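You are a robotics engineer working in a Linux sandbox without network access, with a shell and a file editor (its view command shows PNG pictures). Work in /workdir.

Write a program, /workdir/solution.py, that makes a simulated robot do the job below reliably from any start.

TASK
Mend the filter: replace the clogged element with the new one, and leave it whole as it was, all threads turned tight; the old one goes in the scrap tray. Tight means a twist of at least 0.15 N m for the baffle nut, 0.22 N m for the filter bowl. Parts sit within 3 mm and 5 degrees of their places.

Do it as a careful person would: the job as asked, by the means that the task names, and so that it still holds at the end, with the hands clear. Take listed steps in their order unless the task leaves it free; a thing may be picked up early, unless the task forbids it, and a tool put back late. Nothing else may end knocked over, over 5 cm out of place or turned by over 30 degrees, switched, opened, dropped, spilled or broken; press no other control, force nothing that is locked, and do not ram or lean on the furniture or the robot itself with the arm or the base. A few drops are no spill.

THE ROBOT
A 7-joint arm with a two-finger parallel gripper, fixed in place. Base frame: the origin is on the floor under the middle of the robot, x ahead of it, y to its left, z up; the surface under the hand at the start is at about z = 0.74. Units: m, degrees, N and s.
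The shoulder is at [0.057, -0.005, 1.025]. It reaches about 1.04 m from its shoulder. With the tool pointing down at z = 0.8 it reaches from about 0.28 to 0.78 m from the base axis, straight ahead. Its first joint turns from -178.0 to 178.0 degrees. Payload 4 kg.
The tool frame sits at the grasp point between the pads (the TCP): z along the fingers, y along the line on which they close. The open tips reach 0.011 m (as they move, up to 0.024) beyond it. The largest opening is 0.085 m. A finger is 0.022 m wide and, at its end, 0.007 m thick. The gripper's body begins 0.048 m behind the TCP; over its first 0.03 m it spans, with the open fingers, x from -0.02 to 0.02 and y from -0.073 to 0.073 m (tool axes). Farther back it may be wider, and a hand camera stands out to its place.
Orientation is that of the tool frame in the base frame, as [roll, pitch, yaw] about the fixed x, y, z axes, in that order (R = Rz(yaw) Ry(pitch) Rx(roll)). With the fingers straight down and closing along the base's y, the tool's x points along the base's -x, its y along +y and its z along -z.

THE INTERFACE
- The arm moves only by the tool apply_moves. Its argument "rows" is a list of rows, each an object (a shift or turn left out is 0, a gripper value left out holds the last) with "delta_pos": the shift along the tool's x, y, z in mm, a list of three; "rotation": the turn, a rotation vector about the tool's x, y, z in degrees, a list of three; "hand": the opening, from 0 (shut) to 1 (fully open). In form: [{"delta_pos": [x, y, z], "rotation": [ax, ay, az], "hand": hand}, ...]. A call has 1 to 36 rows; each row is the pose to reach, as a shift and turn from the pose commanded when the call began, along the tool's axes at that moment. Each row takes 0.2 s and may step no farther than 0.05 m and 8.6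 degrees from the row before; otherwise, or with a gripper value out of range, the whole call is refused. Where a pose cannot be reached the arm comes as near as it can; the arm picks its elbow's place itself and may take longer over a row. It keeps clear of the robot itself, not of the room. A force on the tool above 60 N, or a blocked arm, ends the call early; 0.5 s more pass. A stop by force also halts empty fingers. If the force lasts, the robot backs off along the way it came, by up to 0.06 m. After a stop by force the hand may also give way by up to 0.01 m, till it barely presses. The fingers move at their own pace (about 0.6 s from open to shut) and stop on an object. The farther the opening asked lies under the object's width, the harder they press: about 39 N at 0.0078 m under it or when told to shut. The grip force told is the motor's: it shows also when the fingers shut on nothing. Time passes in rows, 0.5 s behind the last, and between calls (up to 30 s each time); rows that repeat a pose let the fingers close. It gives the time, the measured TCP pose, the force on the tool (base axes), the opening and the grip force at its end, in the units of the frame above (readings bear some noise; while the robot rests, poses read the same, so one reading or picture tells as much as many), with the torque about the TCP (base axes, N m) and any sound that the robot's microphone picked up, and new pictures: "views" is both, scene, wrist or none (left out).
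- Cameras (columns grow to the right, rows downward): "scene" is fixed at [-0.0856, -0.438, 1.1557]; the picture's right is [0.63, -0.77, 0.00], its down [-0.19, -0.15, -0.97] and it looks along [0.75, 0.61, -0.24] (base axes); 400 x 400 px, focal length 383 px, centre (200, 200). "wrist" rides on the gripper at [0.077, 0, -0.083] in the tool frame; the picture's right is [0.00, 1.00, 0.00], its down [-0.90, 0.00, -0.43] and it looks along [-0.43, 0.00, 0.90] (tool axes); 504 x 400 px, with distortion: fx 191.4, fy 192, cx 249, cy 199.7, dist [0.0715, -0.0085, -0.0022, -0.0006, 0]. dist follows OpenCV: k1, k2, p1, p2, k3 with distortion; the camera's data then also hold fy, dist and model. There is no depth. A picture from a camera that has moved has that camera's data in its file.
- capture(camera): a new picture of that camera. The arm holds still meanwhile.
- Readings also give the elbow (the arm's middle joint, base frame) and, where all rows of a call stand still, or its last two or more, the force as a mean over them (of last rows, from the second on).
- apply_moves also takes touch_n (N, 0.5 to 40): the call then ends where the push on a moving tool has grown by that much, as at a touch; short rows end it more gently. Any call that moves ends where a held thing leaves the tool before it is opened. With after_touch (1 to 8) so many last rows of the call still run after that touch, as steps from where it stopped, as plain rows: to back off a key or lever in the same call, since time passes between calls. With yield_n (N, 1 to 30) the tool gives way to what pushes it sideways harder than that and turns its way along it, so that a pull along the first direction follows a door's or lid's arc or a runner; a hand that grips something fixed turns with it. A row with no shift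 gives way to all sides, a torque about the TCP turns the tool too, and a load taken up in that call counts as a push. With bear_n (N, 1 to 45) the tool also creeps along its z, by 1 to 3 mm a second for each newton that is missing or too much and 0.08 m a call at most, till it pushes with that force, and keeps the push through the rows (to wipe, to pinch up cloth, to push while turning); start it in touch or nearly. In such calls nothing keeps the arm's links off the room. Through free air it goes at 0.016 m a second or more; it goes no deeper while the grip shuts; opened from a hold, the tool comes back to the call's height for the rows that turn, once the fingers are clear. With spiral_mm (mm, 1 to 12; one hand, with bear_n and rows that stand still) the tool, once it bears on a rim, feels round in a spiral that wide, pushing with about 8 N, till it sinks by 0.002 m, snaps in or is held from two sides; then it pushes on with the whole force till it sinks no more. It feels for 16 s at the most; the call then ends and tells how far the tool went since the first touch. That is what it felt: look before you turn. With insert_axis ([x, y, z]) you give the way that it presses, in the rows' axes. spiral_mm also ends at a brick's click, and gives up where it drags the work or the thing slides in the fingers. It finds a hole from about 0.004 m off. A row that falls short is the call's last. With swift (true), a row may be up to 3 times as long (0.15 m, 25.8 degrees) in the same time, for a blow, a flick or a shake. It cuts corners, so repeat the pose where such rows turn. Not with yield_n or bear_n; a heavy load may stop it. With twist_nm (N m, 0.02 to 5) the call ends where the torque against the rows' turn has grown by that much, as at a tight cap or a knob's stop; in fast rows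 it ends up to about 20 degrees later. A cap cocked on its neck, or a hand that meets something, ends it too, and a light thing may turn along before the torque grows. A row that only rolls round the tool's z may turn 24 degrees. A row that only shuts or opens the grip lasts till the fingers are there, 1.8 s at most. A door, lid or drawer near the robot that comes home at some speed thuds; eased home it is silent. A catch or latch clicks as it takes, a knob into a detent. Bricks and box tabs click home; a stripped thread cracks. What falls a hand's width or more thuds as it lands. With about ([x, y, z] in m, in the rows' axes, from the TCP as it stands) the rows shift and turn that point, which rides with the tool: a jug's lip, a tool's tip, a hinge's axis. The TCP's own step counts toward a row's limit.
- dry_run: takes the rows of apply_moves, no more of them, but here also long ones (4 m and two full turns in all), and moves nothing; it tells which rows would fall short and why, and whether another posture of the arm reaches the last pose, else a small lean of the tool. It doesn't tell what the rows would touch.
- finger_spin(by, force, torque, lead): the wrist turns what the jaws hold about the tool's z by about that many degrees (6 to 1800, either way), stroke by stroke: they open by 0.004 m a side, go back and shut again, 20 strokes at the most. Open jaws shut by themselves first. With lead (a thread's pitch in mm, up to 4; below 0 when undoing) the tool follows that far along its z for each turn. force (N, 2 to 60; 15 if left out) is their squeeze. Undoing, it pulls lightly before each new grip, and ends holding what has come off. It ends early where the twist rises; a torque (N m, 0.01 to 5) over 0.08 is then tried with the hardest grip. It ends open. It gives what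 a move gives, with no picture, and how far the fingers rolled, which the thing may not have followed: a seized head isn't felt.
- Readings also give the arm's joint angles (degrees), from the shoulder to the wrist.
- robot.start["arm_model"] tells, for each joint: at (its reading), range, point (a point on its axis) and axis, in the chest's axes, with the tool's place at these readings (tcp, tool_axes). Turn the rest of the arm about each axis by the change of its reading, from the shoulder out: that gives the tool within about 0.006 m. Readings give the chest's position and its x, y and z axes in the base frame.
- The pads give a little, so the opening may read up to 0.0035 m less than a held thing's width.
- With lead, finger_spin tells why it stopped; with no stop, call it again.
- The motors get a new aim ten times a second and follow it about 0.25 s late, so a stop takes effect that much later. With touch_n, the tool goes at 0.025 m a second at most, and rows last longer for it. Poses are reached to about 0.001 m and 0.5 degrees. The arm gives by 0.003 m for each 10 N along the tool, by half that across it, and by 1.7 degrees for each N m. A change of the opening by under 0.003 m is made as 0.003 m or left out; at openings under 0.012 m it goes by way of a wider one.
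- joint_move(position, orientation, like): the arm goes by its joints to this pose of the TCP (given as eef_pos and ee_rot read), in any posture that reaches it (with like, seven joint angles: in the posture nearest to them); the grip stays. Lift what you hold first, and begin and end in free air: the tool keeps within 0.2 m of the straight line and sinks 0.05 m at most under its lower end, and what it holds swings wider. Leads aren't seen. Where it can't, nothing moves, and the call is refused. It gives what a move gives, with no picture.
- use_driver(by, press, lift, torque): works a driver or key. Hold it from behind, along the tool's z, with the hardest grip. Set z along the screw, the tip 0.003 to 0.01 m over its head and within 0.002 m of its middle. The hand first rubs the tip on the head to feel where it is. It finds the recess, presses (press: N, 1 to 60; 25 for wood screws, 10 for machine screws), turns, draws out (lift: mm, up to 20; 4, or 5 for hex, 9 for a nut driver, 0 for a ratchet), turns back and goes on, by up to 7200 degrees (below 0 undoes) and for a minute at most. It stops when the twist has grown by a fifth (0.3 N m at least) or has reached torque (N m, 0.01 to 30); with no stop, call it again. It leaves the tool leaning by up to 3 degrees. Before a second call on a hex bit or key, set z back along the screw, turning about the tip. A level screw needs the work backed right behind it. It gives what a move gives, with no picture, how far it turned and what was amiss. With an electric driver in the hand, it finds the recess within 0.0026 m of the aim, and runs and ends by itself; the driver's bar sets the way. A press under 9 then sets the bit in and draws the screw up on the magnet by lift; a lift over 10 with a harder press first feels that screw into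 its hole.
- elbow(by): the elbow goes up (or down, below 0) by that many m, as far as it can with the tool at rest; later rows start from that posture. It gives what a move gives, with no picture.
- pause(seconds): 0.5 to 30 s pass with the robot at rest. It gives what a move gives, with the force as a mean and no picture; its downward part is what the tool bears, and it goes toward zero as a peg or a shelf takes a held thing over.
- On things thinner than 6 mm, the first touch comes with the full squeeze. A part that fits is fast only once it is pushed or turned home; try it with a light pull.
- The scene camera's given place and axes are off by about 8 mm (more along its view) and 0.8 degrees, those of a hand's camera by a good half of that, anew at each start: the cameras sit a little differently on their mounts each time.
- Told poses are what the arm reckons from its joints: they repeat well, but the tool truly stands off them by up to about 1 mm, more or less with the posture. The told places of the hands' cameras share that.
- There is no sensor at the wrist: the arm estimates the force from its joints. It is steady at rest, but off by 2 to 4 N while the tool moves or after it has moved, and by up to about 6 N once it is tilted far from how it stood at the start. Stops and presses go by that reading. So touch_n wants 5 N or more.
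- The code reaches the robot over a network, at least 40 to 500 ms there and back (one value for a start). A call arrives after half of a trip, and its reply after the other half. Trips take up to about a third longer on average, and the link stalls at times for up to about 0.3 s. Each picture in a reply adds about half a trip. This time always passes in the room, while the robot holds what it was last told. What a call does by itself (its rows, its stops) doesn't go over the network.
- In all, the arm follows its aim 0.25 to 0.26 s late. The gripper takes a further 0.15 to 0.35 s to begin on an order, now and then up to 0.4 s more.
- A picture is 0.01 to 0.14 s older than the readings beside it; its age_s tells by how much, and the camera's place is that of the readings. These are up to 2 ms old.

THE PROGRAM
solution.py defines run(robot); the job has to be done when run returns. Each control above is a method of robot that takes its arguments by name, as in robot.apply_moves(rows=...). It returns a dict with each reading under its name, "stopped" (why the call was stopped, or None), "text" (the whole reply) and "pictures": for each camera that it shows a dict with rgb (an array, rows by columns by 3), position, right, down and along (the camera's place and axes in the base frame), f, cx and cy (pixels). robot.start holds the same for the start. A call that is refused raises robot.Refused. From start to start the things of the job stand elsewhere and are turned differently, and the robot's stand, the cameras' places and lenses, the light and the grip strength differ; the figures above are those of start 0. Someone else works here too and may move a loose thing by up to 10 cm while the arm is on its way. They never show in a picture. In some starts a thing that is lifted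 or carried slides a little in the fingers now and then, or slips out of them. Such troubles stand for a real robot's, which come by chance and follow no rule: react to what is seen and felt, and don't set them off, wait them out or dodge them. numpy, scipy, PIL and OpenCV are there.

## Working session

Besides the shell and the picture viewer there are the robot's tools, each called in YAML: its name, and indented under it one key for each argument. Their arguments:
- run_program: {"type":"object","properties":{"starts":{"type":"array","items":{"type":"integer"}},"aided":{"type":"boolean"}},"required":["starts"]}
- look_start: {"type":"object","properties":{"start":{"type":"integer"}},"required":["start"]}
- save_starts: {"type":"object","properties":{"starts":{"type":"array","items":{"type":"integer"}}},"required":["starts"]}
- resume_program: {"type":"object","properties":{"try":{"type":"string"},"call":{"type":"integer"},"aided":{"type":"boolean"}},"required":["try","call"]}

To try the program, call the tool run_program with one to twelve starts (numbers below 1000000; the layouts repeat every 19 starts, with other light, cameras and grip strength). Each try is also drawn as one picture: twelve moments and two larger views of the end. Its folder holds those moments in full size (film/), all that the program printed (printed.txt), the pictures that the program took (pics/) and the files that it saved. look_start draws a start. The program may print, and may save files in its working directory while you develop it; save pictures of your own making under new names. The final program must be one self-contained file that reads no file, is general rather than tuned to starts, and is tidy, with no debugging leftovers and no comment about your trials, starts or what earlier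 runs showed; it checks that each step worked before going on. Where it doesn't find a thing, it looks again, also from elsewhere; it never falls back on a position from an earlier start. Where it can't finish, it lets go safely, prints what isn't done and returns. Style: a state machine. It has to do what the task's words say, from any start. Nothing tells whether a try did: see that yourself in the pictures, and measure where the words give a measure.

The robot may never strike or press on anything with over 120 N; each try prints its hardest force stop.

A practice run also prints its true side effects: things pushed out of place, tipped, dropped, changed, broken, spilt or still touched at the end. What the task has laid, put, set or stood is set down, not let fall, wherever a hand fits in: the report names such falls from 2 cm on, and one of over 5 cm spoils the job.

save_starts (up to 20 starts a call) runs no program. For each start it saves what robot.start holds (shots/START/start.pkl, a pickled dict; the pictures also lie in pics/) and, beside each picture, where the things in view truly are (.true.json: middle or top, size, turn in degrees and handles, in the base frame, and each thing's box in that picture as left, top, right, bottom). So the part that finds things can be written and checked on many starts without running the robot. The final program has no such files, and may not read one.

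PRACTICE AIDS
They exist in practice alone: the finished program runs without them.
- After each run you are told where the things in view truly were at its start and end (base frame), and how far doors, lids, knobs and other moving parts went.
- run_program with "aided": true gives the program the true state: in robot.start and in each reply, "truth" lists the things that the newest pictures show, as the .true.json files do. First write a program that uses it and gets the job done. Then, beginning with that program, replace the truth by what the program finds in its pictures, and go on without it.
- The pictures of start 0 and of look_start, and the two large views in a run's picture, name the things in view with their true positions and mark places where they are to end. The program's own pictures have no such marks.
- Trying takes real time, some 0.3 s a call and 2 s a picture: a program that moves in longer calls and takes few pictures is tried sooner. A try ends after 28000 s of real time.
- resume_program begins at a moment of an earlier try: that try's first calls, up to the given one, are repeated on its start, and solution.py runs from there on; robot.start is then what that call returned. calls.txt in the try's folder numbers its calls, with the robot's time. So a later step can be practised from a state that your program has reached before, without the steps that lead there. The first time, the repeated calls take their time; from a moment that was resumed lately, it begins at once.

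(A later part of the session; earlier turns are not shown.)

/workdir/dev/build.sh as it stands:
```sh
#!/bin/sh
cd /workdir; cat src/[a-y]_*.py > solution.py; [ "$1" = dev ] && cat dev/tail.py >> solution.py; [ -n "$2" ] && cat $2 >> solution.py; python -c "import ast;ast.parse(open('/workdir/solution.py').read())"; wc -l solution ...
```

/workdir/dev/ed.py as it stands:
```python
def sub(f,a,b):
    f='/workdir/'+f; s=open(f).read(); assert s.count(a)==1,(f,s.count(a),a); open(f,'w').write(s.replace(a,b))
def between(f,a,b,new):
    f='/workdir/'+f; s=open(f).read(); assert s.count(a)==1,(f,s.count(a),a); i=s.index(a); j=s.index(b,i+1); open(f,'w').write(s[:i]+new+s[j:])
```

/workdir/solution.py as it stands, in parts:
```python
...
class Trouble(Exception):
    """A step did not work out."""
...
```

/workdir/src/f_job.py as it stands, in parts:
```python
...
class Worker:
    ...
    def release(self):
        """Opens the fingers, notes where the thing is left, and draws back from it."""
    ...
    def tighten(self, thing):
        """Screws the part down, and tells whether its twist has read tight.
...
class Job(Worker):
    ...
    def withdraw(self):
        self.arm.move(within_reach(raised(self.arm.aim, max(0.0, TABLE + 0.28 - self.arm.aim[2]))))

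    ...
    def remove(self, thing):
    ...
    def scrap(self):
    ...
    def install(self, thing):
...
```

```bash
cd /workdir; sed -n '/^HEADINGS/,/# Looking/p;/# Working on the filter/,$p' src/f_job.py
```

```text
HEADINGS = np.arange(-135.0, 136.0, 15.0)
GRIP_PITCHES = np.arange(PITCHES[0], PITCHES[1] + 1.0, 5.0)
STROKE = 250.0      # the wrist's turn between two grips
MAX_STROKES = 14
SNUG = 0.4          # the rise in twist that ends a stroke
FIRM = 2.5          # from this multiple of the tight twist on, a reading is beyond doubt


def placed(poses, points):
    """The tool's points in the base frame, for each pose."""
    return points @ rotation(poses).as_matrix().transpose(0, 2, 1) + poses[:, None, :3]


def swept(opening, closing_to):
    """The hand's points along its last stretch toward a thing."""
    points = hand_points(opening, closing_to)
    return np.vstack([points - UP * back for back in (0.0, 0.03, 0.06)])


def clearing(thing):
    """How far behind its grip the fingertips are clear of the thing."""
    return thing.height - thing.tips + 0.014


def sag(thing):
    """The room to leave under a carried thing, which may slide down in the fingers."""
    return min(thing.height - thing.tips, 0.032) + 0.004


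@dataclass
class Grip:
    hand: np.ndarray    # the pose in which it is taken
    width: float
    slant: float        # the hand's pitch at which the thing then stands; None if held by its ends

    @property
    def square(self):
        """Whether the thing's axis runs along the fingers."""
        return self.slant is not None and abs(self.slant) < 0.2

    def misfit(self, thing):
        """By how many degrees the grip misses letting the thing be stood up."""
        if self.slant is None:
            return 90.0
        rights_itself = 30.0 if thing is NUT else 6.0
        return max(abs(self.slant - np.clip(self.slant, *PITCHES)) - rights_itself, 0.0)

    def cost(self, thing, heading):
        """How much less handy it is than an upright, square grip at this heading."""
        cost = abs(self.hand[3] - heading) / 400.0 + np.linalg.norm(self.hand[4:]) / 150.0
        if not self.square:
            cost += 1.2 + abs(180.0 if self.slant is None else self.slant) / 300.0
        return cost if thing is OLD else cost + min(self.misfit(thing) / 4.0, 1.5)


class Worker:
    def __init__(self, robot):
        self.arm = Arm(robot)
        self.room = Room()
        self.mount = np.zeros(6)
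        self.held = None    # the thing in the fingers
        self.hold = None    # its place in the tool's axes
        self.grip = None    # how it was gripped
        self.misses = 0     # picks that have failed in a row
        self.home = {}      # heights at which the parts showed before they were taken off

    # Moving

    def feel(self, *targets, **options):
        """A move that may end early; tells whether it went through."""
        through = self.arm.move(*targets, **options)
        if self.held and (self.arm.opening < 0.6 * self.grip.width
                          or "left the tool" in (self.arm.reply["stopped"] or "")):
            thing, self.held = self.held, None
            self.room.places[thing] = thing.resting(self.arm.here, TABLE)
            raise Trouble(f"the {thing.name} slipped out of the fingers")
        return through

    def go(self, *targets, **options):
        if not self.feel(*targets, **options):
            raise Trouble(f"a move ended early ({self.arm.reply['stopped'] or 'out of reach'})")

    def body(self):
        points = hand_points(self.arm.opening, self.arm.opening)
        return np.vstack([points, self.held.at(self.hold)]) if self.held else points

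    def rate(self, poses, costs, points, skip):
        """The poses' costs, plus more for straining the arm or bringing the points near things."""
        poses = np.array(poses)
        points = placed(poses, points)
        deepest = self.room.depths(points, 0.003, skip).max(axis=1)
        crowded = (self.room.depths(points, 0.015, skip) > 0.001).sum(axis=1)
        return (np.array(costs) + strain(poses) + 0.5 * strain(raised(poses, 0.03))
                + 400.0 * np.maximum(deepest - 0.001, 0.0) + 0.03 * crowded)

    def travel(self, goal):
        """Goes to a pose in free air, no higher over things than it has to."""
        start = self.arm.aim
        count = 2 + int(max(apart(start, goal) / 0.02, np.abs(goal - start)[3:].max() / 8.0))
        path = np.linspace(start, goal, count)
        depth = self.room.depths(placed(path, self.body()), 0.012, self.held).max(axis=1)
        needed = path[:, 2] + depth + (sag(self.held) if self.held else 0.012)
        if self.held:
            path[:, 2] = min(start[2], goal[2])
        falls = 1.5 * np.maximum(apart(path[:, None], path[None]) - 0.02, 0.0)
        path[:, 2] = np.maximum(path[:, 2], (needed - falls).max(axis=1))
        path = [within_reach(hand) for hand in path]
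        step = 0.015 if self.held else 0.04
        if path[0][2] > start[2] + 0.005:
            self.go(path[0], step=step)
        if apart(start, goal) < 1e-4 and not np.r_[start[4:], goal[4:]].any():
            path = [raised(path[-1], 0.0)]
        self.go(*path[1 - len(path):], within_reach(goal), step=step)

    def over_axis(self, height, side):
        """The upright pose over the filter, with the heading counted from the middle one."""
        return pose([*self.room.axis, height], bearing(self.room.axis) + side)

    @property
    def side(self):
        """The hand's heading, counted from the middle one over the filter."""
        return self.arm.aim[3] - bearing(self.room.axis)

    # Looking
    # Working on the filter

    def grip_height(self, thing, middle):
        return middle - thing.height / 2 + thing.tips + fingertips(thing.width)

    def at_seat(self):
        """Whether the held part is down on its seat or its thread."""
        place = moved(self.hold, rotation(self.arm.aim), self.arm.aim[:3])
        return self.on_filter(self.held, place) and place[2] < self.held.seat + THREAD + 0.002

    def grip_on_filter(self, thing, middle, side):
        grip = self.over_axis(self.grip_height(thing, middle), side)
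        self.travel(raised(grip, clearing(thing)))
        self.arm.fingers(thing.width + 0.024)
        self.go(grip, step=0.005, touch_n=9.0)
        self.arm.trim()
        self.close_on(thing, self.room.on_axis(middle), Grip(grip, thing.width, 0.0))

    def regrip(self, height, side):
        """Lets go of the part on its thread, turns the wrist back and grips it again."""
        thing, self.held = self.held, None
        middle = thing.seat + height - self.grip_height(thing, thing.seat)
        self.room.places[thing] = self.room.on_axis(middle)
        self.arm.fingers(thing.width + 0.014)
        self.go(self.over_axis(height, self.side), self.over_axis(height, side))
        self.close_on(thing, self.room.places[thing], self.grip)

    def take_off(self, thing, middle):
        """Unscrews the part if it has a thread, and lifts it clear of its seat."""
        self.grip_on_filter(thing, middle, -STROKE / 2 if thing.lead else 90.0)
        rise = thing.lead * STROKE / 360.0
        for _ in range(MAX_STROKES if thing.lead else 0):
            start, height = self.arm.aim, self.arm.here[2]
            self.go(raised(start, 0.002), raised(start, 0.002 + rise, STROKE),
                    raised(start, 0.005 + rise, STROKE))
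            if self.arm.here[2] - height > rise + 0.0035:
                break
            self.regrip(start[2] + rise, -STROKE / 2)
        start = self.arm.aim
        if not any(self.feel(raised(start, 0.02), step=0.005, touch_n=12.0) for _ in range(3)):
            self.lower(start)
            self.release()
            raise Trouble(f"the {thing.name} does not come off")

    def put_on(self, thing):
        """Brings the held part onto its seat, or onto the first turn of its thread."""
        side = STROKE / 2 if thing.lead else np.clip(self.side, -90.0, 120.0)
        seated = self.over_axis(thing.seat + self.hold[2], side)
        top = self.room.tops(self.room.axis[None], 0.02, thing)[0]
        self.travel(raised(seated, top + sag(thing) - (thing.seat - thing.height / 2)))
        self.arm.trim()
        if not (self.catch_thread(raised(seated, THREAD)) if thing.lead
                else self.lower(seated, 0.001) < 0.04):
            raise Trouble(f"the {thing.name} does not go on")

    def catch_thread(self, start):
        """Gives the held part a stroke under a light push, till a pull shows that it has caught."""
        for _ in range(3):
            if self.lower(start, 0.0012) > sag(self.held):
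                break
            pressed = raised(self.arm.aim, -0.002)
            self.go(pressed)
            self.feel(raised(pressed, -0.002, -STROKE), turn=12.0, twist_nm=SNUG)
            resting = raised(self.arm.aim, self.arm.here[2] - self.arm.aim[2])
            self.go(raised(resting, 0.005))
            if self.arm.here[2] - resting[2] < 0.0033:
                self.go(resting)
                return True
            self.go(raised(start, self.arm.aim[2] - start[2]))
        return False

    def tighten(self, thing):
        """Screws the part down, and tells whether its twist has read tight.

        The twist reads roughly, so short of a firm reading the strokes go on for well over the
        thread's length; the fingers slip before the thread takes harm.
        """
        lowest, idle, most = self.grip_height(thing, thing.seat), [], 0.0
        for _ in range(int(THREAD / thing.lead * 360.0 / STROKE) + 4):
            self.regrip(np.clip(self.arm.here[2], lowest, lowest + THREAD), STROKE / 2)
            pressed = raised(self.arm.aim, -0.0015)
            self.go(pressed)
            turned_down = raised(pressed, -thing.lead * STROKE / 360.0, -STROKE)
            if self.feel(turned_down, turn=12.0, twist_nm=SNUG):
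                idle.append(self.arm.twist)
            else:
                most = max(most, self.nip_up(thing, lowest, np.median(idle or [0.0])))
            if most > FIRM * thing.tight:
                break
        return most > thing.tight

    def nip_up(self, thing, height, idle):
        """Turns the seated part on by small steps; gives the most twist read above the idle one."""
        self.regrip(height, max(self.side, -85.0))
        most = 0.0
        for _ in range(9):
            self.go(raised(self.arm.aim, 0.0, -4.0))
            most = max(most, self.arm.twist - idle)
            if most > FIRM * thing.tight:
                break
        return most


# ---------------------------------------------------------------------------------------------
# The job. A state's step returns True once it has seen that its work is done.

SURVEY = [((0.55, -0.1), -100.0), ((0.6, -0.15), -10.0), ((0.6, 0.15), 10.0), ((0.58, 0.15), 100.0)]
SURVEY_HEIGHT = TABLE + 0.34
ROUND_THE_DRAIN = [(0.1, 120), (0.1, 0), (0.1, -120), (0.036, -120), (0.036, 0), (0.036, 120)]
MAX_PASSES = 18


class Job(Worker):
    def __init__(self, robot):
        super().__init__(robot)
        self.views = []
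        self.states = {
            "find the filter": (self.survey, "measure the filter"),
            "measure the filter": (self.calibrate, "find the loose things"),
            "find the loose things": (self.take_stock, "take the bowl off"),
            "take the bowl off": (lambda: self.remove(BOWL), "take the nut off"),
            "take the nut off": (lambda: self.remove(NUT), "scrap the old element"),
            "scrap the old element": (self.scrap, "fit the new element"),
            "fit the new element": (lambda: self.install(NEW), "tighten the nut"),
            "tighten the nut": (lambda: self.install(NUT), "tighten the bowl"),
            "tighten the bowl": (lambda: self.install(BOWL), None),
        }

    def run(self):
        state, passes = "find the filter", 0
        while state and passes < MAX_PASSES:
            step, following = self.states[state]
            try:
                state, passes = (following, 0) if step() else (state, passes + 1)
            except (Trouble, self.arm.robot.Refused) as trouble:
                print(f"{state}: {trouble}")
                passes += getattr(trouble, "passes", 1)
                self.let_go()
        self.withdraw()
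        if state:
            names = list(self.states)
            print("Not done: " + ", ".join(names[names.index(state):]))
        else:
            print("The filter is mended.")

    def let_go(self):
        """Puts down whatever is still held, and brings the open hand up into free air."""
        self.arm.aim = self.arm.here
        try:
            if self.held and self.at_seat():
                self.release()
            elif self.held:
                self.set_aside()
        except (Trouble, self.arm.robot.Refused):
            self.arm.move(raised(self.arm.aim, -0.2), step=0.005, touch_n=6.0)
        self.held = None
        self.arm.fingers(min(self.arm.opening + 0.022, FULL_OPENING))
        way_back = np.clip(TABLE + 0.22 - self.arm.aim[2], 0.0, 0.09)
        self.arm.move(within_reach(backed(self.arm.aim, way_back)))
        self.arm.fingers(FULL_OPENING)

    def withdraw(self):
        self.arm.move(within_reach(raised(self.arm.aim, max(0.0, TABLE + 0.28 - self.arm.aim[2]))))

    def survey(self):
        """Looks over the table from four sides for a bowl that stands on a filter head."""
        offset = np.array([0.04, 0.06]) * (-1) ** (len(self.views) // 4) * bool(self.views)
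        (x, y), heading = SURVEY[0]
        self.arm.call("joint_move", position=[x, y, SURVEY_HEIGHT + 0.04],
                      orientation=[180.0, 0.0, heading], like=[0, 20, 0, 80, 0, 80, heading])
        self.arm.aim = self.arm.here
        for xy, heading in SURVEY:
            self.go(pose([*xy + offset, SURVEY_HEIGHT], heading), step=0.04)
            self.views.append(self.arm.view(self.mount))
        guesses = [(view, view.guesses(BOWL, FILTER_HEAD, 0.0)) for view in self.views]
        finds = [fit([view], BOWL, places, SLIDING) for view, places in guesses if len(places)]
        places = np.array([place for score, place in finds if score > BOWL.sure]).reshape(-1, 6)
        groups = [places[apart(places, place) < 0.025] for place in places]
        agreeing = max(groups, key=len, default=[])
        if len(agreeing) < 2:
            raise Trouble("the filter is not to be seen")
        self.room.axis = agreeing[:, :2].mean(axis=0)
        return True

    def calibrate(self):
        """Turns the camera round the bowl's drain, which gives both its mount and the axis."""
        room, views = self.room, []
        self.go(within_reach(self.over_axis(SURVEY_HEIGHT, 120.0)))
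        for above, side in ROUND_THE_DRAIN:
            self.go(self.over_axis(DRAIN + above, side))
            views.append(self.arm.view(self.mount))
        drain = np.r_[room.axis, DRAIN]
        spots = [(view, view.brass_near(drain))
                 for view in views + [view for view in self.views if view.shows(drain)]]
        spots = [(view, pixel) for view, pixel in spots if pixel is not None]

        def misses(guess):
            pixels = [view.remount(guess[:6]).project([*guess[6:], DRAIN]) - pixel
                      for view, pixel in spots]
            return np.r_[np.ravel(pixels) / 0.3, guess[:3] / 0.004, guess[3:6] / 0.008]

        result = least_squares(misses, np.r_[self.mount, room.axis], x_scale=0.01, loss="soft_l1")
        shift = apart(result.x[6:], room.axis)
        if len(spots) < 6 or np.median(abs(result.fun)) > 2.0 or shift > 0.03:
            raise Trouble("the pictures of the drain do not agree")
        self.mount, room.axis = result.x[:6], result.x[6:]
        room.places = {thing: room.on_axis(thing.seat) for thing in (BOWL, NUT, OLD)}
        for view in self.views + views:
            room.note(view.remount(self.mount))
        return True

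    def take_stock(self):
        """Finds the loose things in the pictures so far, or else looks for them."""
        for thing in (TRAY, NEW):
            place = self.recognise(self.views, thing)
            self.room.places[thing] = self.locate(thing) if place is None else place
            self.room.note(self.views[-1])
        return True

    def first_sight(self, thing):
        """Notes how high a part shows while it is still home; tells if this was the first look."""
        if thing in self.home:
            return False
        height = self.height_on_filter(thing)
        if height is None:
            raise Trouble(f"the {thing.name} is not to be seen on the filter")
        self.home[thing] = height
        return True

    def remove(self, thing):
        place = self.room.places[thing] if self.first_sight(thing) else self.locate(thing)
        if self.on_filter(thing, place):
            self.take_off(thing, place[2])
        elif tilt_of(place) > 1.0 or apart(place, self.room.axis) < 0.065 + thing.radius:
            self.pick(thing, place, self.arm.aim[3])
        else:
            return True
        self.set_aside()
        return False

    def scrap(self):
        room = self.room
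        place = room.places[OLD] if self.first_sight(OLD) else self.locate(OLD)
        if self.on_filter(OLD, place):
            self.take_off(OLD, place[2])
        else:
            self.locate(TRAY)
            if room.in_tray(place) and place[2] < TABLE + TRAY.height:
                return True
            self.pick(OLD, place, self.arm.aim[3])
        for _ in range(3):
            tray = self.locate(TRAY)
            spots = [moved(np.r_[x, y, np.zeros(4)], Rot.from_rotvec(tray[3:]), tray[:3])[:3]
                     for x in (0.0, -0.015, 0.015) for y in (0.0, -0.025, 0.025)]
            ways = [wrap((self.grip.slant or 0.0) + tilt) for tilt in (0.0, 90.0, 180.0, 270.0)]
            pitches = [(pitch, min(abs(pitch - way) for way in ways) / 15.0 + abs(pitch) / 60.0)
                       for pitch in np.arange(-30.0, 11.0, 5.0)]
            landing = self.landings(spots, TRAY_FLOOR, pitches)[0]
            self.travel(raised(landing, 0.045))
            seen = self.follow_up(self.look(), TRAY, tray)
            if seen is not None:
                self.land(landing, TRAY_FLOOR)
                return False
        raise Trouble("the scrap tray keeps moving")

    def install(self, thing):
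        heading = bearing(self.room.axis) + 105.0
        place = self.locate(thing, heading)
        if self.on_filter(thing, place):
            self.take_off(thing, place[2])
            self.set_aside()
            return False
        self.pick(thing, place, heading)
        if not self.grip.square or np.linalg.norm(self.arm.aim[4:]) > 1.0:
            self.set_aside()
            return False
        self.put_on(thing)
        fast = not thing.lead or self.tighten(thing)
        self.release()
        if not fast:
            raise Trouble(f"the {thing.name} does not come tight")
        height = self.height_on_filter(thing)
        if height is None:
            raise Trouble(f"the {thing.name} is not to be seen on the filter")
        self.room.places[thing] = self.room.on_axis(thing.seat)
        if abs(height - self.home.get(thing, self.home[OLD])) > (0.0025 if thing.lead else 0.006):
            raise Trouble(f"the {thing.name} is not home")
        return True


def run(robot):
    Job(robot).run()
```

```bash
cd /workdir/dev; python - <<'E'
from ed import *
F='src/f_job.py'
sub(F,'"""Screws the part down, and tells whether its twist has read tight.','"""Screws the part down, and gives the most twist that it took on its seat.')
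sub(F,'        return most > thing.tight\n','        return most\n')
sub(F,'''        fast = not thing.lead or self.tighten(thing)
        self.release()
        if not fast:
''','''        twist = self.tighten(thing) if thing.lead else 0.0
        self.release()
        if twist < thing.tight:
''')
sub(F,'''            raise Trouble(f"the {thing.name} is not home")
''','''            raise Trouble(f"the {thing.name} is not home")
        if thing.lead:
            print(f"The {thing.name} is home and tight at about {twist:.2f} N m.")
''')
sub(F,'''    def withdraw(self):
''','''    def withdraw(self):
        """Lifts the hand clear of the work."""
''')
sub(F,'''    def remove(self, thing):
''','''    def remove(self, thing):
        """Gets the part off the filter, till it is seen standing on the table out of the way."""
''')
sub(F,'''    def scrap(self):
''','''    def scrap(self):
        """Carries the old element over, till it is seen in the tray."""
''')
sub(F,'''    def install(self, thing):
''','''    def install(self, thing):
        """Fits the part from an upright, square grip, and checks that it sits at its old height."""
''')
E
cd /workdir; awk 'length>100{print FILENAME":"FNR":"$0}' src/*.py; dev/build.sh dev; (cd dev; python mock.py 0.01 21 2>&1 | tail -5); dev/build.sh; grep -cE "pickle|_Logged|_Dropper|open\(" solution.py; md5sum solution.py; cp solution.py /tmp/final.py
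```

```text
1313 solution.py
[96] take the nut off: the baffle nut slipped out of the fingers
[211] The baffle nut is home and tight at about 0.60 N m.
[257] The filter bowl is home and tight at about 0.60 N m.
[258] The filter is mended.
== 21 ok=True t=501 pics=34 drops=1 cpu=13 0 [] 
1264 solution.py
0
5d902ec39cac8ad7f217df05d62da71b  solution.py
```

run_program:
  starts: [7001,7002,7003,7004,7005,7006,7007,7008,7009,7010,7011,7012]

```text
start 7001: the program ran to its end; ended at 706 s after 270 calls; force stops 0; side effects: none; picture: runs/036_start7001/film.png
truly, at the start (base frame, m): element middle [0.639, 0.212, 0.765], turned -179.0 degrees; filter bowl middle [0.618, -0.148, 0.846], turned -90.0 degrees; scrap tray top [0.58, 0.038, 0.744], turned -48.0 degrees
truly, at the end (base frame, m): filter bowl middle [0.618, -0.148, 0.846], turned 100.0 degrees; clogged element middle [0.578, 0.039, 0.769], turned -86.0 degrees; scrap tray top [0.58, 0.038, 0.744], turned -49.0 degrees; scrap tray middle [0.58, 0.038, 0.757], turned -49.0 degrees; air filter leaflet middle [0.887, -0.1, 0.873], turned -109.0 degrees
The baffle nut is home and tight at about 0.42 N m.
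The filter bowl is home and tight at about 0.59 N m.
The filter is mended.

start 7002: the program ran to its end; ended at 628 s after 264 calls; force stops 0; side effects: none; picture: runs/036_start7002/film.png
truly, at the start (base frame, m): element middle [0.713, 0.122, 0.765], turned 21.0 degrees; filter bowl middle [0.668, 0.002, 0.846], turned -90.0 degrees; scrap tray top [0.632, 0.259, 0.744], turned -51.0 degrees
truly, at the end (base frame, m): filter bowl middle [0.668, 0.002, 0.846], turned 97.0 degrees; clogged element middle [0.632, 0.26, 0.769], turned -81.0 degrees; scrap tray middle [0.632, 0.259, 0.757], turned -51.0 degrees; air filter leaflet middle [0.944, 0.177, 0.873], turned -98.0 degrees
The baffle nut is home and tight at about 0.38 N m.
The filter bowl is home and tight at about 0.56 N m.
The filter is mended.

start 7003: the program ran to its end; ended at 725 s after 299 calls; force stops 0; side effects: none; picture: runs/036_start7003/film.png
truly, at the start (base frame, m): element middle [0.746, 0.077, 0.765], turned 40.0 degrees; filter bowl middle [0.718, -0.048, 0.846], turned -90.0 degrees; scrap tray top [0.68, 0.236, 0.744], turned 125.0 degrees
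truly, at the end (base frame, m): filter bowl middle [0.718, -0.048, 0.846], turned 90.0 degrees; clogged element middle [0.682, 0.237, 0.769], turned -81.0 degrees; scrap tray top [0.68, 0.236, 0.744], turned 125.0 degrees; air filter leaflet middle [0.998, 0.044, 0.873], turned -84.0 degrees; scrap tray middle [0.68, 0.236, 0.757], turned 125.0 degrees
fit the new element: the new element has moved
The baffle nut is home and tight at about 0.55 N m.
The filter bowl is home and tight at about 0.69 N m.
The filter is mended.

start 7004: the program ran to its end; ended at 610 s after 274 calls; force stops 0; side effects: none; picture: runs/036_start7004/film.png
truly, at the start (base frame, m): element middle [0.595, 0.14, 0.765], turned 150.0 degrees; filter bowl middle [0.568, -0.198, 0.846], turned -90.0 degrees; scrap tray top [0.549, -0.025, 0.744], turned 37.0 degrees
truly, at the end (base frame, m): filter bowl middle [0.568, -0.198, 0.846], turned 96.0 degrees; clogged element middle [0.551, -0.024, 0.769], turned -86.0 degrees; scrap tray top [0.549, -0.025, 0.744], turned 37.0 degrees; scrap tray middle [0.549, -0.025, 0.757], turned 37.0 degrees; air filter leaflet middle [0.789, 0.0, 0.873], turned -94.0 degrees
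The baffle nut is home and tight at about 0.49 N m.
The filter bowl is home and tight at about 0.62 N m.
The filter is mended.

start 7005: the program ran to its end; ended at 706 s after 296 calls; force stops 0; side effects: none; picture: runs/036_start7005/film.png
truly, at the start (base frame, m): element middle [0.851, 0.001, 0.765], turned 14.0 degrees; filter bowl middle [0.668, -0.148, 0.846], turned -90.0 degrees; scrap tray top [0.656, 0.054, 0.744], turned -129.0 degrees
truly, at the end (base frame, m): filter bowl middle [0.668, -0.148, 0.846], turned 78.0 degrees; clogged element middle [0.657, 0.055, 0.769], turned -86.0 degrees; scrap tray top [0.656, 0.054, 0.744], turned -129.0 degrees; scrap tray middle [0.656, 0.054, 0.757], turned -129.0 degrees; air filter leaflet middle [0.995, 0.077, 0.873], turned -92.0 degrees
The baffle nut is home and tight at about 0.62 N m.
The filter bowl is home and tight at about 0.77 N m.
The filter is mended.

start 7006: the program ran to its end; ended at 703 s after 269 calls; force stops 0; side effects: none; picture: runs/036_start7006/film.png
truly, at the start (base frame, m): element middle [0.653, 0.239, 0.765], turned -173.0 degrees; filter bowl middle [0.568, -0.048, 0.846], turned -90.0 degrees; scrap tray top [0.643, 0.118, 0.744], turned -102.0 degrees
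truly, at the end (base frame, m): filter bowl middle [0.568, -0.048, 0.846], turned 81.0 degrees; clogged element middle [0.645, 0.12, 0.769], turned -89.0 degrees; scrap tray top [0.643, 0.118, 0.744], turned -102.0 degrees; scrap tray middle [0.643, 0.118, 0.757], turned -102.0 degrees; air filter leaflet middle [0.85, 0.012, 0.873], turned -95.0 degrees
The baffle nut is home and tight at about 0.45 N m.
The filter bowl is home and tight at about 0.70 N m.
The filter is mended.

start 7007: the program ran to its end; ended at 728 s after 291 calls; force stops 0; side effects: none; picture: runs/036_start7007/film.png
truly, at the start (base frame, m): element middle [0.675, 0.18, 0.765], turned -54.0 degrees; filter bowl middle [0.618, -0.098, 0.846], turned -90.0 degrees; scrap tray top [0.579, 0.054, 0.744], turned -120.0 degrees
truly, at the end (base frame, m): filter bowl middle [0.618, -0.098, 0.846], turned 168.0 degrees; clogged element middle [0.581, 0.055, 0.769], turned -89.0 degrees; scrap tray top [0.579, 0.054, 0.744], turned -120.0 degrees; scrap tray middle [0.579, 0.054, 0.757], turned -120.0 degrees; air filter leaflet middle [0.922, -0.002, 0.873], turned -102.0 degrees
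The baffle nut is home and tight at about 0.38 N m.
tighten the bowl: the filter bowl has moved
The filter bowl is home and tight at about 0.69 N m.
The filter is mended.

start 7008: the program ran to its end; ended at 615 s after 278 calls; force stops 0; side effects: none; picture: runs/036_start7008/film.png
truly, at the start (base frame, m): element middle [0.701, 0.108, 0.765], turned 0.0 degrees; filter bowl middle [0.668, -0.198, 0.846], turned -90.0 degrees; scrap tray top [0.751, -0.076, 0.744], turned -168.0 degrees
truly, at the end (base frame, m): filter bowl middle [0.668, -0.198, 0.846], turned 86.0 degrees; clogged element middle [0.753, -0.077, 0.769], turned -93.0 degrees; scrap tray top [0.751, -0.076, 0.744], turned -169.0 degrees; scrap tray middle [0.751, -0.076, 0.757], turned -169.0 degrees; air filter leaflet middle [0.977, -0.028, 0.873], turned -84.0 degrees
The baffle nut is home and tight at about 0.46 N m.
The filter bowl is home and tight at about 0.62 N m.
The filter is mended.

start 7009: the program ran to its end; ended at 825 s after 365 calls; force stops 0; side effects: none; picture: runs/036_start7009/film.png
truly, at the start (base frame, m): element middle [0.748, 0.246, 0.765], turned 82.0 degrees; filter bowl middle [0.668, -0.098, 0.846], turned -90.0 degrees; scrap tray top [0.771, 0.04, 0.744], turned -130.0 degrees
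truly, at the end (base frame, m): filter bowl middle [0.668, -0.098, 0.846], turned 93.0 degrees; clogged element middle [0.773, 0.039, 0.769], turned -94.0 degrees; scrap tray top [0.771, 0.04, 0.744], turned -130.0 degrees; scrap tray middle [0.771, 0.04, 0.757], turned -130.0 degrees; air filter leaflet middle [1.019, 0.011, 0.873], turned -86.0 degrees
The baffle nut is home and tight at about 0.37 N m.
The filter bowl is home and tight at about 0.67 N m.
The filter is mended.

start 7010: the program ran to its end; ended at 709 s after 262 calls; force stops 0; side effects: none; picture: runs/036_start7010/film.png
truly, at the start (base frame, m): element middle [0.759, 0.17, 0.765], turned 142.0 degrees; filter bowl middle [0.718, -0.098, 0.846], turned -90.0 degrees
truly, at the end (base frame, m): filter bowl middle [0.718, -0.098, 0.846], turned 95.0 degrees; clogged element middle [0.795, 0.017, 0.769], turned -126.0 degrees; scrap tray top [0.806, 0.024, 0.744], turned -142.0 degrees; scrap tray middle [0.806, 0.024, 0.757], turned -142.0 degrees; air filter leaflet middle [1.04, 0.039, 0.873], turned -87.0 degrees
The baffle nut is home and tight at about 0.41 N m.
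The filter bowl is home and tight at about 0.80 N m.
The filter is mended.

start 7011: the program ran to its end; ended at 751 s after 287 calls; force stops 0; side effects: none; picture: runs/036_start7011/film.png
truly, at the start (base frame, m): element middle [0.545, 0.258, 0.765], turned 107.0 degrees; filter bowl middle [0.618, -0.148, 0.846], turned -90.0 degrees; scrap tray top [0.583, 0.096, 0.744], turned -171.0 degrees; scrap tray middle [0.583, 0.096, 0.757], turned -171.0 degrees
truly, at the end (base frame, m): filter bowl middle [0.618, -0.148, 0.846], turned 98.0 degrees; clogged element middle [0.584, 0.096, 0.769], turned -110.0 degrees; air filter leaflet middle [0.805, -0.097, 0.873], turned -100.0 degrees; scrap tray middle [0.583, 0.096, 0.757], turned -171.0 degrees
fit the new element: the new element has moved
The baffle nut is home and tight at about 0.52 N m.
The filter bowl is home and tight at about 1.11 N m.
The filter is mended.

start 7012: the program ran to its end; ended at 634 s after 284 calls; force stops 0; side effects: none; picture: runs/036_start7012/film.png
truly, at the start (base frame, m): element middle [0.7, -0.088, 0.765], turned 177.0 degrees; filter bowl middle [0.618, -0.098, 0.846], turned -90.0 degrees; scrap tray top [0.619, 0.077, 0.744], turned 120.0 degrees
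truly, at the end (base frame, m): filter bowl middle [0.618, -0.098, 0.846], turned 120.0 degrees; clogged element middle [0.621, 0.078, 0.769], turned -87.0 degrees; scrap tray top [0.619, 0.077, 0.744], turned 119.0 degrees; scrap tray middle [0.619, 0.077, 0.757], turned 119.0 degrees; air filter leaflet middle [0.935, 0.103, 0.873], turned -101.0 degrees
take the bowl off: the filter bowl slipped out of the fingers
The baffle nut is home and tight at about 0.49 N m.
The filter bowl is home and tight at about 0.76 N m.
The filter is mended.
```

```bash
cd /workdir && md5sum solution.py /tmp/final.py && wc -l solution.py && ls runs | tail -15 && ls runs/036_start7012 runs/036_start7012/film && cat runs/036_start7012/printed.txt
```

```text
5d902ec39cac8ad7f217df05d62da71b  solution.py
5d902ec39cac8ad7f217df05d62da71b  /tmp/final.py
1264 solution.py
035_start2066
035_start2071
035_start2077
036_start7001
036_start7002
036_start7003
036_start7004
036_start7005
036_start7006
036_start7007
036_start7008
036_start7009
036_start7010
036_start7011
036_start7012
runs/036_start7012:
calls.txt
film
film.png
pics
printed.txt
solution.py

runs/036_start7012/film:
00_0s.png
01_25s.png
02_55s.png
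03_87s.png
04_113s.png
05_155s.png
06_203s.png
07_256s.png
08_321s.png
09_423s.png
10_533s.png
11_634s.png
take the bowl off: the filter bowl slipped out of the fingers
The baffle nut is home and tight at about 0.49 N m.
The filter bowl is home and tight at about 0.76 N m.
The filter is mended.
```

```bash
cd /workdir && sed -n 1,420p solution.py
```

```text
"""Replaces the clogged element of an air filter, guided by the wrist camera and by touch.

The job is a state machine (see Job). Every state first finds out where its part is, so after
a slip or any other trouble the same state is simply entered again.
"""
from dataclasses import dataclass

import cv2
import numpy as np
from scipy import ndimage
from scipy.optimize import least_squares
from scipy.spatial.transform import Rotation as Rot

TABLE = 0.74
FILTER_HEAD = TABLE + 0.052
TRAY_FLOOR = TABLE + 0.004
UP = np.array([0.0, 0.0, 1.0])


class Trouble(Exception):
    """A step did not work out."""

    passes = 1      # how many of a state's passes it uses up


class Missing(Trouble):
    """A search of the whole table was in vain."""

    passes = 5


def wrap(angle):
    return (angle + 180.0) % 360.0 - 180.0


def level(azimuth):
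    """The level unit vector at this azimuth."""
    return np.array([np.cos(np.radians(azimuth)), np.sin(np.radians(azimuth)), 0.0])


def azimuth_of(vector):
    return np.degrees(np.arctan2(vector[1], vector[0]))


def apart(first, second):
    """The distance between places as seen from above."""
    return np.linalg.norm(np.asarray(first)[..., :2] - np.asarray(second)[..., :2], axis=-1)


# ---------------------------------------------------------------------------------------------
# The things. A place is a thing's middle and its turn as a rotation vector.

def turned(height, *profile):
    """Points on a round body, from (height above its foot, radius) pairs."""
    return np.array([level(azimuth) * radius + UP * (above - height / 2)
                     for above, radius in profile for azimuth in range(0, 360, 18)])


def boxed(height, *profile):
    """Points on a box with rounded corners, from (height, half width, half length) triples."""
    return np.array([np.sign(level(azimuth)) * [width - 0.008, length - 0.008, 0.0]
                     + 0.008 * level(azimuth) + UP * (above - height / 2)
                     for above, width, length in profile for azimuth in range(15, 360, 30)])


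@dataclass(eq=False)
class Thing:
    name: str
    height: float
    points: np.ndarray      # on its outside
    outlines: list          # (colour, points) of each convex patch; the first is searched for
    rests: tuple = (0.0,)   # tilts at which it can lie still
    width: float = 0.0      # where it is gripped
    tips: float = 0.0       # height of the fingertips above its foot in an upright grip
    seat: float = 0.0       # height of its middle when it is home on the filter
    lead: float = 0.0       # of its thread, per turn
    tight: float = 0.0      # the twist from which its thread counts as tight
    two_ended: bool = False
    sure: float = 0.42      # the match from which it counts as seen

    @property
    def radius(self):
        return np.linalg.norm(self.points[:, :2], axis=1).max()

    def at(self, place):
        return Rot.from_rotvec(place[3:]).apply(self.points) + place[:3]

    def resting(self, xy, floor, tilt=0.0, azimuth=0.0):
        """Its place on a floor, with its top tilted toward the azimuth."""
        turn = Rot.from_euler("yz", [tilt, azimuth], degrees=True)
        return np.r_[xy[:2], floor - turn.apply(self.points)[:, 2].min(), turn.as_rotvec()]


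def element(name, colour, halo):
    """Its patch leaves out the foot, which lies in shade, and is wider by the colour's halo."""
    return Thing(name, 0.05, turned(0.05, (0.0, 0.0145), (0.05, 0.0145)),
                 [(colour, turned(0.05, (0.005, 0.0145 + halo), (0.0497, 0.0145 + halo)))],
                 rests=(0.0, 90.0), width=0.029, tips=0.026, seat=FILTER_HEAD + 0.025,
                 two_ended=True)


DRAIN = FILTER_HEAD + 0.102
THREAD = 0.006
DOME = (0.083, 0.027), (0.091, 0.02), (0.096, 0.006)
BOWL = Thing("filter bowl", 0.107,
             turned(0.107, (0.0, 0.029), (0.024, 0.029), *DOME, (0.107, 0.0055)),
             [("brass", turned(0.107, (0.097, 0.0055), (0.107, 0.0055))),
              ("black", turned(0.107, (0.0, 0.029), (0.006, 0.029))),
              ("pale", turned(0.107, *DOME)),
              ("pale", turned(0.107, (0.024, 0.027), *DOME)),
              ("solid", turned(0.107, (0.0, 0.029), (0.024, 0.029), *DOME))],
             rests=(0.0, 92.0), width=0.054, tips=0.049, seat=FILTER_HEAD + 0.0535, lead=0.002,
             tight=0.22, sure=0.26)
NUT = Thing("baffle nut", 0.02, turned(0.02, (0.0, 0.018), (0.004, 0.018), (0.02, 0.0135)),
            [("black", turned(0.02, (0.0, 0.0177), (0.004, 0.0177), (0.019, 0.0127)))],
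            rests=(0.0, 106.0, 180.0), width=0.0275, tips=0.0055, seat=FILTER_HEAD + 0.06,
            lead=0.001, tight=0.15)
OLD = element("clogged element", "brown", 0.0)
NEW = element("new element", "pale", 0.001)
TUB = boxed(0.035, (0.0, 0.047, 0.062), (0.035, 0.05, 0.065))
TRAY = Thing("scrap tray", 0.035, TUB, [("red", TUB)])


def axis_of(place):
    return Rot.from_rotvec(place[3:]).apply(UP)


def tilt_of(place):
    return np.degrees(np.arccos(np.clip(axis_of(place)[2], -1.0, 1.0)))


def moved(place, turn, shift):
    """The place after a turn about the origin and a shift."""
    return np.r_[turn.apply(place[:3]) + shift, (turn * Rot.from_rotvec(place[3:])).as_rotvec()]


# ---------------------------------------------------------------------------------------------
# Seeing: colours are taken relative to the table's, and things are fitted by their outlines.

FINGER_ROW = 235
COARSE, FINE = 3.0, 1.3
COMPASS = np.array([level(azimuth)[:2] for azimuth in range(0, 360, 15)])


def ramp(value, none, full):
    return np.clip((value - none) / (full - none), 0.0, 1.0)


def ridges(patches):
    """The pixels that lie deepest inside the patches."""
    depth = cv2.distanceTransform(patches.astype(np.uint8), cv2.DIST_L2, 3)
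    return patches & (depth >= ndimage.maximum_filter(depth, 5))


def table_colour(picture):
    """The colour of the greenest large patch, which is the table's under any cast of the light."""
    red, green, blue = np.moveaxis(cv2.blur(picture, (5, 5)), 2, 0)
    greenness = np.where(green > 40.0, np.log(green ** 2 / (red * blue)), -1.0)
    return np.median(picture[greenness > np.percentile(greenness, 94) - 0.12], axis=0)


def colour_maps(rgb):
    """How well each pixel fits each colour, from 0 to 1."""
    picture = cv2.GaussianBlur(rgb.astype(np.float32), (0, 0), 0.6) + 4.0
    red, light, blue = np.moveaxis(picture / table_colour(picture), 2, 0)
    warm, cold = np.log(red / light), np.log(blue / light)
    glare = ramp(picture.max(axis=2), 248.0, 257.0) * ramp(light, 1.0, 1.15)    # its hue is lost
    table = (ramp(abs(warm), 0.16, 0.06) * ramp(abs(cold), 0.2, 0.1) * ramp(light, 0.25, 0.35)
             * (1.0 - glare))
    grey = np.maximum(ramp(warm, 0.05, 0.16) * ramp(warm, 0.42, 0.32), glare)
    return {"table": table,
            "solid": 1.0 - table,
            "pale": grey * ramp(light, 0.5, 0.75) * ramp(cold, 0.27, 0.19) * ramp(cold, -0.2, -0.1),
            "black": np.maximum(grey * ramp(light, 0.66, 0.48),
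                                ramp(light, 0.36, 0.24) * ramp(warm, 0.5, 0.35)),
            "brown": (ramp(warm, 0.2, 0.38) * ramp(warm, 0.95, 0.65) * ramp(cold, 0.02, -0.08)
                      * ramp(cold, -0.45, -0.3)),
            "brass": ramp(cold, -0.1, -0.4) * ramp(warm, 0.05, 0.18) * ramp(light, 0.35, 0.55),
            "red": ramp(warm, 0.45, 0.95)}


class View:
    """A wrist picture. The mount, shared by all views, corrects the camera's told place."""

    def __init__(self, camera, tool, mount):
        self.camera, self.tool = camera, tool
        self.focal = np.array([self.camera["f"], self.camera["fy"]])
        self.centre = np.array([self.camera["cx"], self.camera["cy"]])
        self.colours = colour_maps(self.camera["rgb"])
        self.blurred = {}
        self.remount(mount)

    def remount(self, mount):
        camera = self.camera
        self.eye = camera["position"] + self.tool.apply(mount[:3])
        self.axes = Rot.from_rotvec(self.tool.apply(mount[3:])).apply(
            [camera["right"], camera["down"], camera["along"]])
        return self

    def distort(self, flat):
        k1, k2, p1, p2, k3 = self.camera["dist"]
        x, y = flat[..., 0], flat[..., 1]
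        r2 = np.minimum(x * x + y * y, 4.0)
        gain = 1.0 + r2 * (k1 + r2 * (k2 + r2 * k3))
        return np.stack([x * gain + 2 * p1 * x * y + p2 * (r2 + 2 * x * x),
                         y * gain + 2 * p2 * x * y + p1 * (r2 + 2 * y * y)], axis=-1)

    def project(self, points):
        seen = (np.asarray(points) - self.eye) @ self.axes.T
        flat = seen[..., :2] / np.maximum(seen[..., 2:], 1e-3)
        return self.distort(flat) * self.focal + self.centre

    def at_height(self, pixels, height):
        """Where the pixels' rays come down to this height."""
        bent = (pixels - self.centre) / self.focal
        flat = bent.copy()
        for _ in range(12):
            flat += 0.85 * (bent - self.distort(flat))
        rays = np.c_[flat, np.ones(len(flat))] @ self.axes
        return self.eye + rays * ((height - self.eye[2]) / np.minimum(rays[:, 2:], -0.01))

    def sample(self, colour, pixels, blur):
        if (colour, blur) not in self.blurred:
            self.blurred[colour, blur] = cv2.GaussianBlur(
                self.colours[colour].astype(np.float32), (0, 0), blur)
        where = np.clip(pixels, -9.0, 9999.0).reshape(len(pixels), -1, 2).astype(np.float32)
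        values = cv2.remap(self.blurred[colour, blur], where, None, cv2.INTER_LINEAR,
                           borderMode=cv2.BORDER_REPLICATE)
        return values.reshape(pixels.shape[:-1])

    def shows(self, points):
        """Whether the points lie in the part of the picture that the fingers never cover."""
        pixels, width = self.project(points), self.camera["rgb"].shape[1]
        return np.all((pixels > 2) & (pixels < [width - 3, FINGER_ROW]), axis=-1)

    def match(self, thing, places, blur):
        """For each place, the share of the thing's outlines along which its colours end."""
        turns = Rot.from_rotvec(places[:, 3:]).as_matrix().transpose(0, 2, 1)
        total = 0.0
        for colour, points in thing.outlines:
            pixels = self.project(points @ turns + places[:, None, :3])
            corners = np.take_along_axis(pixels, (pixels @ COMPASS.T).argmax(axis=1)[..., None], 1)
            edges = np.roll(corners, -1, axis=1) - corners
            lengths = np.linalg.norm(edges, axis=2) + 1e-6
            outward = (blur * edges[..., ::-1] * [1, -1] / lengths[..., None])[:, :, None]
            spots = corners[:, :, None] + edges[:, :, None] * np.array([[0.17], [0.5], [0.83]])
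            fall = (self.sample(colour, spots - outward, blur)
                    - self.sample(colour, spots + outward, blur)).mean(axis=2)
            total += (fall * lengths).sum(axis=1) / lengths.sum(axis=1)
        return total / (0.68 * len(thing.outlines))

    def guesses(self, thing, floor, tilt):
        """Places at which the thing would explain some patch of its first colour."""
        colour, points = thing.outlines[0]
        patches = cv2.blur(self.colours[colour], (3, 3))[:FINGER_ROW] > 0.6
        filled = ndimage.binary_fill_holes(ndimage.binary_dilation(patches, iterations=3))
        rows, columns = np.nonzero(ridges(patches) | ridges(filled))
        _, spaced = np.unique(rows // 4 * 1000 + columns // 4, return_index=True)
        pixels = np.c_[columns, rows][spaced].astype(float)
        places = []
        for azimuth in range(0, 360, 20 if tilt % 180 or thing is TRAY else 360):
            place = thing.resting([0.0, 0.0], floor, tilt, azimuth)
            patch = Rot.from_rotvec(place[3:]).apply(points.mean(axis=0))
            middles = self.at_height(pixels, place[2] + patch[2]) - patch
            places.append(np.c_[middles, np.tile(place[3:], (len(pixels), 1))])
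        return np.vstack(places)

    def brass_near(self, point):
        """The middle of the brass patch closest to where the point should show, or None."""
        brass = self.colours["brass"]
        labels, count = ndimage.label(brass > 0.3)
        sizes = np.bincount(labels.ravel())
        kept = [label for label in range(1, count + 1) if sizes[label] > 20]
        middles = [np.array(middle[::-1]) for middle in ndimage.center_of_mass(brass, labels, kept)]
        expected = self.project(point)
        near = [middle for middle in middles if apart(middle, expected) < 25]
        return min(near, key=lambda middle: apart(middle, expected), default=None)


SLIDING = np.diag([0.006, 0.006, 0.0, 0.0, 0.0, 0.2])
TUMBLING = np.diag([0.006, 0.006, 0.008, 0.25, 0.25, 0.25])


def match(views, thing, places, blur=FINE):
    """How well each place matches in the two views that show it best."""
    scores = [view.match(thing, np.atleast_2d(places), blur) for view in views]
    return np.sort(scores, axis=0)[-2:].mean(axis=0)


def fit(views, thing, places, freedom, rounds=12):
    """Breeds the places toward the best match; freedom's rows are the ways they may vary."""
    random = np.random.default_rng(0)
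    places = np.atleast_2d(places)
    for scale in np.geomspace(1.0, 0.025, rounds):
        best = places[np.argsort(-match(views, thing, places, COARSE if scale > 0.3 else FINE))[:8]]
        parents = np.resize(best, (80, 6))
        steps = scale * random.normal(size=(80, len(freedom))) @ freedom
        turns = Rot.from_rotvec(steps[:, 3:]) * Rot.from_rotvec(parents[:, 3:])
        places = np.vstack([best, np.c_[parents[:, :3] + steps[:, :3], turns.as_rotvec()]])
    scores = match(views, thing, places)
    return scores.max(), places[scores.argmax()]


# ---------------------------------------------------------------------------------------------
# The arm. A pose is the TCP, the heading of the hand's camera side, and the hand's lean from
# upright as a level rotation vector. Its pitch is that lean, counted toward the camera side.

FULL_OPENING = 0.085
SHOULDER = np.array([0.06, 0.0, 1.025])
UPPER_ARM, FOREARM, HAND = 0.4208, 0.3143, 0.3095
REACH = 0.724
PITCHES = -60.0, 35.0
POINTING_DOWN = Rot.from_euler("x", 180, degrees=True)


def pose(point, heading, pitch=0.0):
    return np.r_[point, heading, pitch * level(heading + 90.0)[:2]]


def rotation(poses):
    lean = np.concatenate([poses[..., 4:], 0.0 * poses[..., :1]], axis=-1)
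    return (Rot.from_rotvec(lean, degrees=True)
            * Rot.from_rotvec(poses[..., 3:4] * UP, degrees=True) * POINTING_DOWN)


def raised(hand, height, turn=0.0):
    return hand + [0.0, 0.0, height, turn, 0.0, 0.0]


def backed(hand, distance):
    """The pose drawn back along the fingers."""
    return hand - np.r_[rotation(hand).apply(UP) * distance, 0.0, 0.0, 0.0]


def bearing(point):
    """The heading at which the last joint stands in the middle of its range over this point."""
    return azimuth_of(point[:2] - SHOULDER[:2])


def strain(poses):
    """How badly each pose suits the arm with its elbow up; 0 within easy reach."""
    turns = rotation(poses)
    fingers, camera_side = turns.apply(UP), turns.apply([1.0, 0.0, 0.0])
    span = poses[:, :3] - HAND * fingers - SHOULDER
    length = np.linalg.norm(span, axis=1, keepdims=True)
    along = span / length
    above = UP - along * along[:, 2:]
    above /= np.linalg.norm(above, axis=1, keepdims=True)
    cosine = np.clip((length ** 2 + FOREARM ** 2 - UPPER_ARM ** 2) / (2 * length * FOREARM), -1, 1)
    forearm = along * cosine - above * np.sqrt(1.0 - cosine ** 2)
    bend = np.arccos(np.clip((forearm * fingers).sum(axis=1), -1.0, 1.0))
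    roll = np.arccos(np.clip((forearm * camera_side).sum(axis=1) / (np.sin(bend) + 1e-6), -1, 1))
    excesses = [300.0 * (length[:, 0] - REACH), 30.0 * (0.33 - length[:, 0]),
                0.3 * (np.degrees(bend) - 113.0), 0.03 * (35.0 - np.degrees(bend)),
                0.05 * (np.degrees(roll) - 138.0)]
    return np.maximum(excesses, 0.0).sum(axis=0)


def within_reach(hand):
    """The pose, drawn in toward the robot as far as it has to be."""
    span = hand[:3] - HAND * rotation(hand).apply(UP) - SHOULDER
    radius = np.sqrt(max((REACH + 0.004) ** 2 - span[2] ** 2, 0.0))
    excess = max(0.0, 1.0 - radius / np.linalg.norm(span[:2]))
    return hand - np.r_[span[:2] * excess, 0.0, 0.0, 0.0, 0.0]


def fingertips(opening):
    """How far the tips reach beyond the TCP."""
    return np.interp(opening, [0.028, 0.054, FULL_OPENING], [0.024, 0.021, 0.011])


def hand_points(opening, closing_to):
    """Points on the outside of the hand and its camera, in the tool's axes."""
    tips = fingertips(closing_to)
    fingers = [[x * half_width, side * (opening / 2 + y * thickness), tips - back]
               for back, thickness, half_width in [(0.0, 0.007, 0.011), (0.012, 0.009, 0.011),
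                                                   (0.024, 0.012, 0.011), (0.038, 0.02, 0.013),
                                                   (0.055, 0.028, 0.016), (0.075, 0.031, 0.02)]
               for x in (-1, 0, 1) for y in (0, 1) for side in (-1, 1)]
    palm = [[x, y, -0.048] for x in (-0.02, 0.0, 0.02) for y in (-0.02, 0.0, 0.02)]
    body = [level(azimuth) * 0.046 - UP * back
            for azimuth in range(0, 360, 30) for back in (0.075, 0.11, 0.16, 0.22, 0.31)]
    camera = [[x, y, z]
              for x, z in [(0.055, -0.088), (0.075, -0.078), (0.098, -0.068), (0.106, -0.095)]
              for y in np.linspace(-0.045, 0.045, 7)]
    return np.vstack([fingers, palm, body, camera])


class Arm:
    """Runs the robot's relative moves toward poses given in the base frame."""

    def __init__(self, robot):
        self.robot = robot
        self.reply = robot.start
        self.aim = self.here

    @property
    def here(self):
        turn = Rot.from_euler("xyz", self.reply["ee_rot"], degrees=True)
        lean = Rot.align_vectors([turn.apply(UP)], [-UP])[0]
        side = (lean.inv() * turn).apply([1.0, 0.0, 0.0])
        middle = bearing(self.reply["eef_pos"])
        heading = middle + wrap(azimuth_of(side) - middle)
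        return np.r_[self.reply["eef_pos"], heading, lean.as_rotvec(degrees=True)[:2]]

    @property
    def opening(self):
        return self.reply["opening"]

    @property
    def twist(self):
        """The torque against a turn that screws down."""
        return self.reply["wrist_torque"][2]

    def call(self, control, **arguments):
        self.reply = getattr(self.robot, control)(**arguments)
        return self.reply

    def view(self, mount):
        camera = self.robot.capture(camera="wrist")["pictures"]["wrist"]
```

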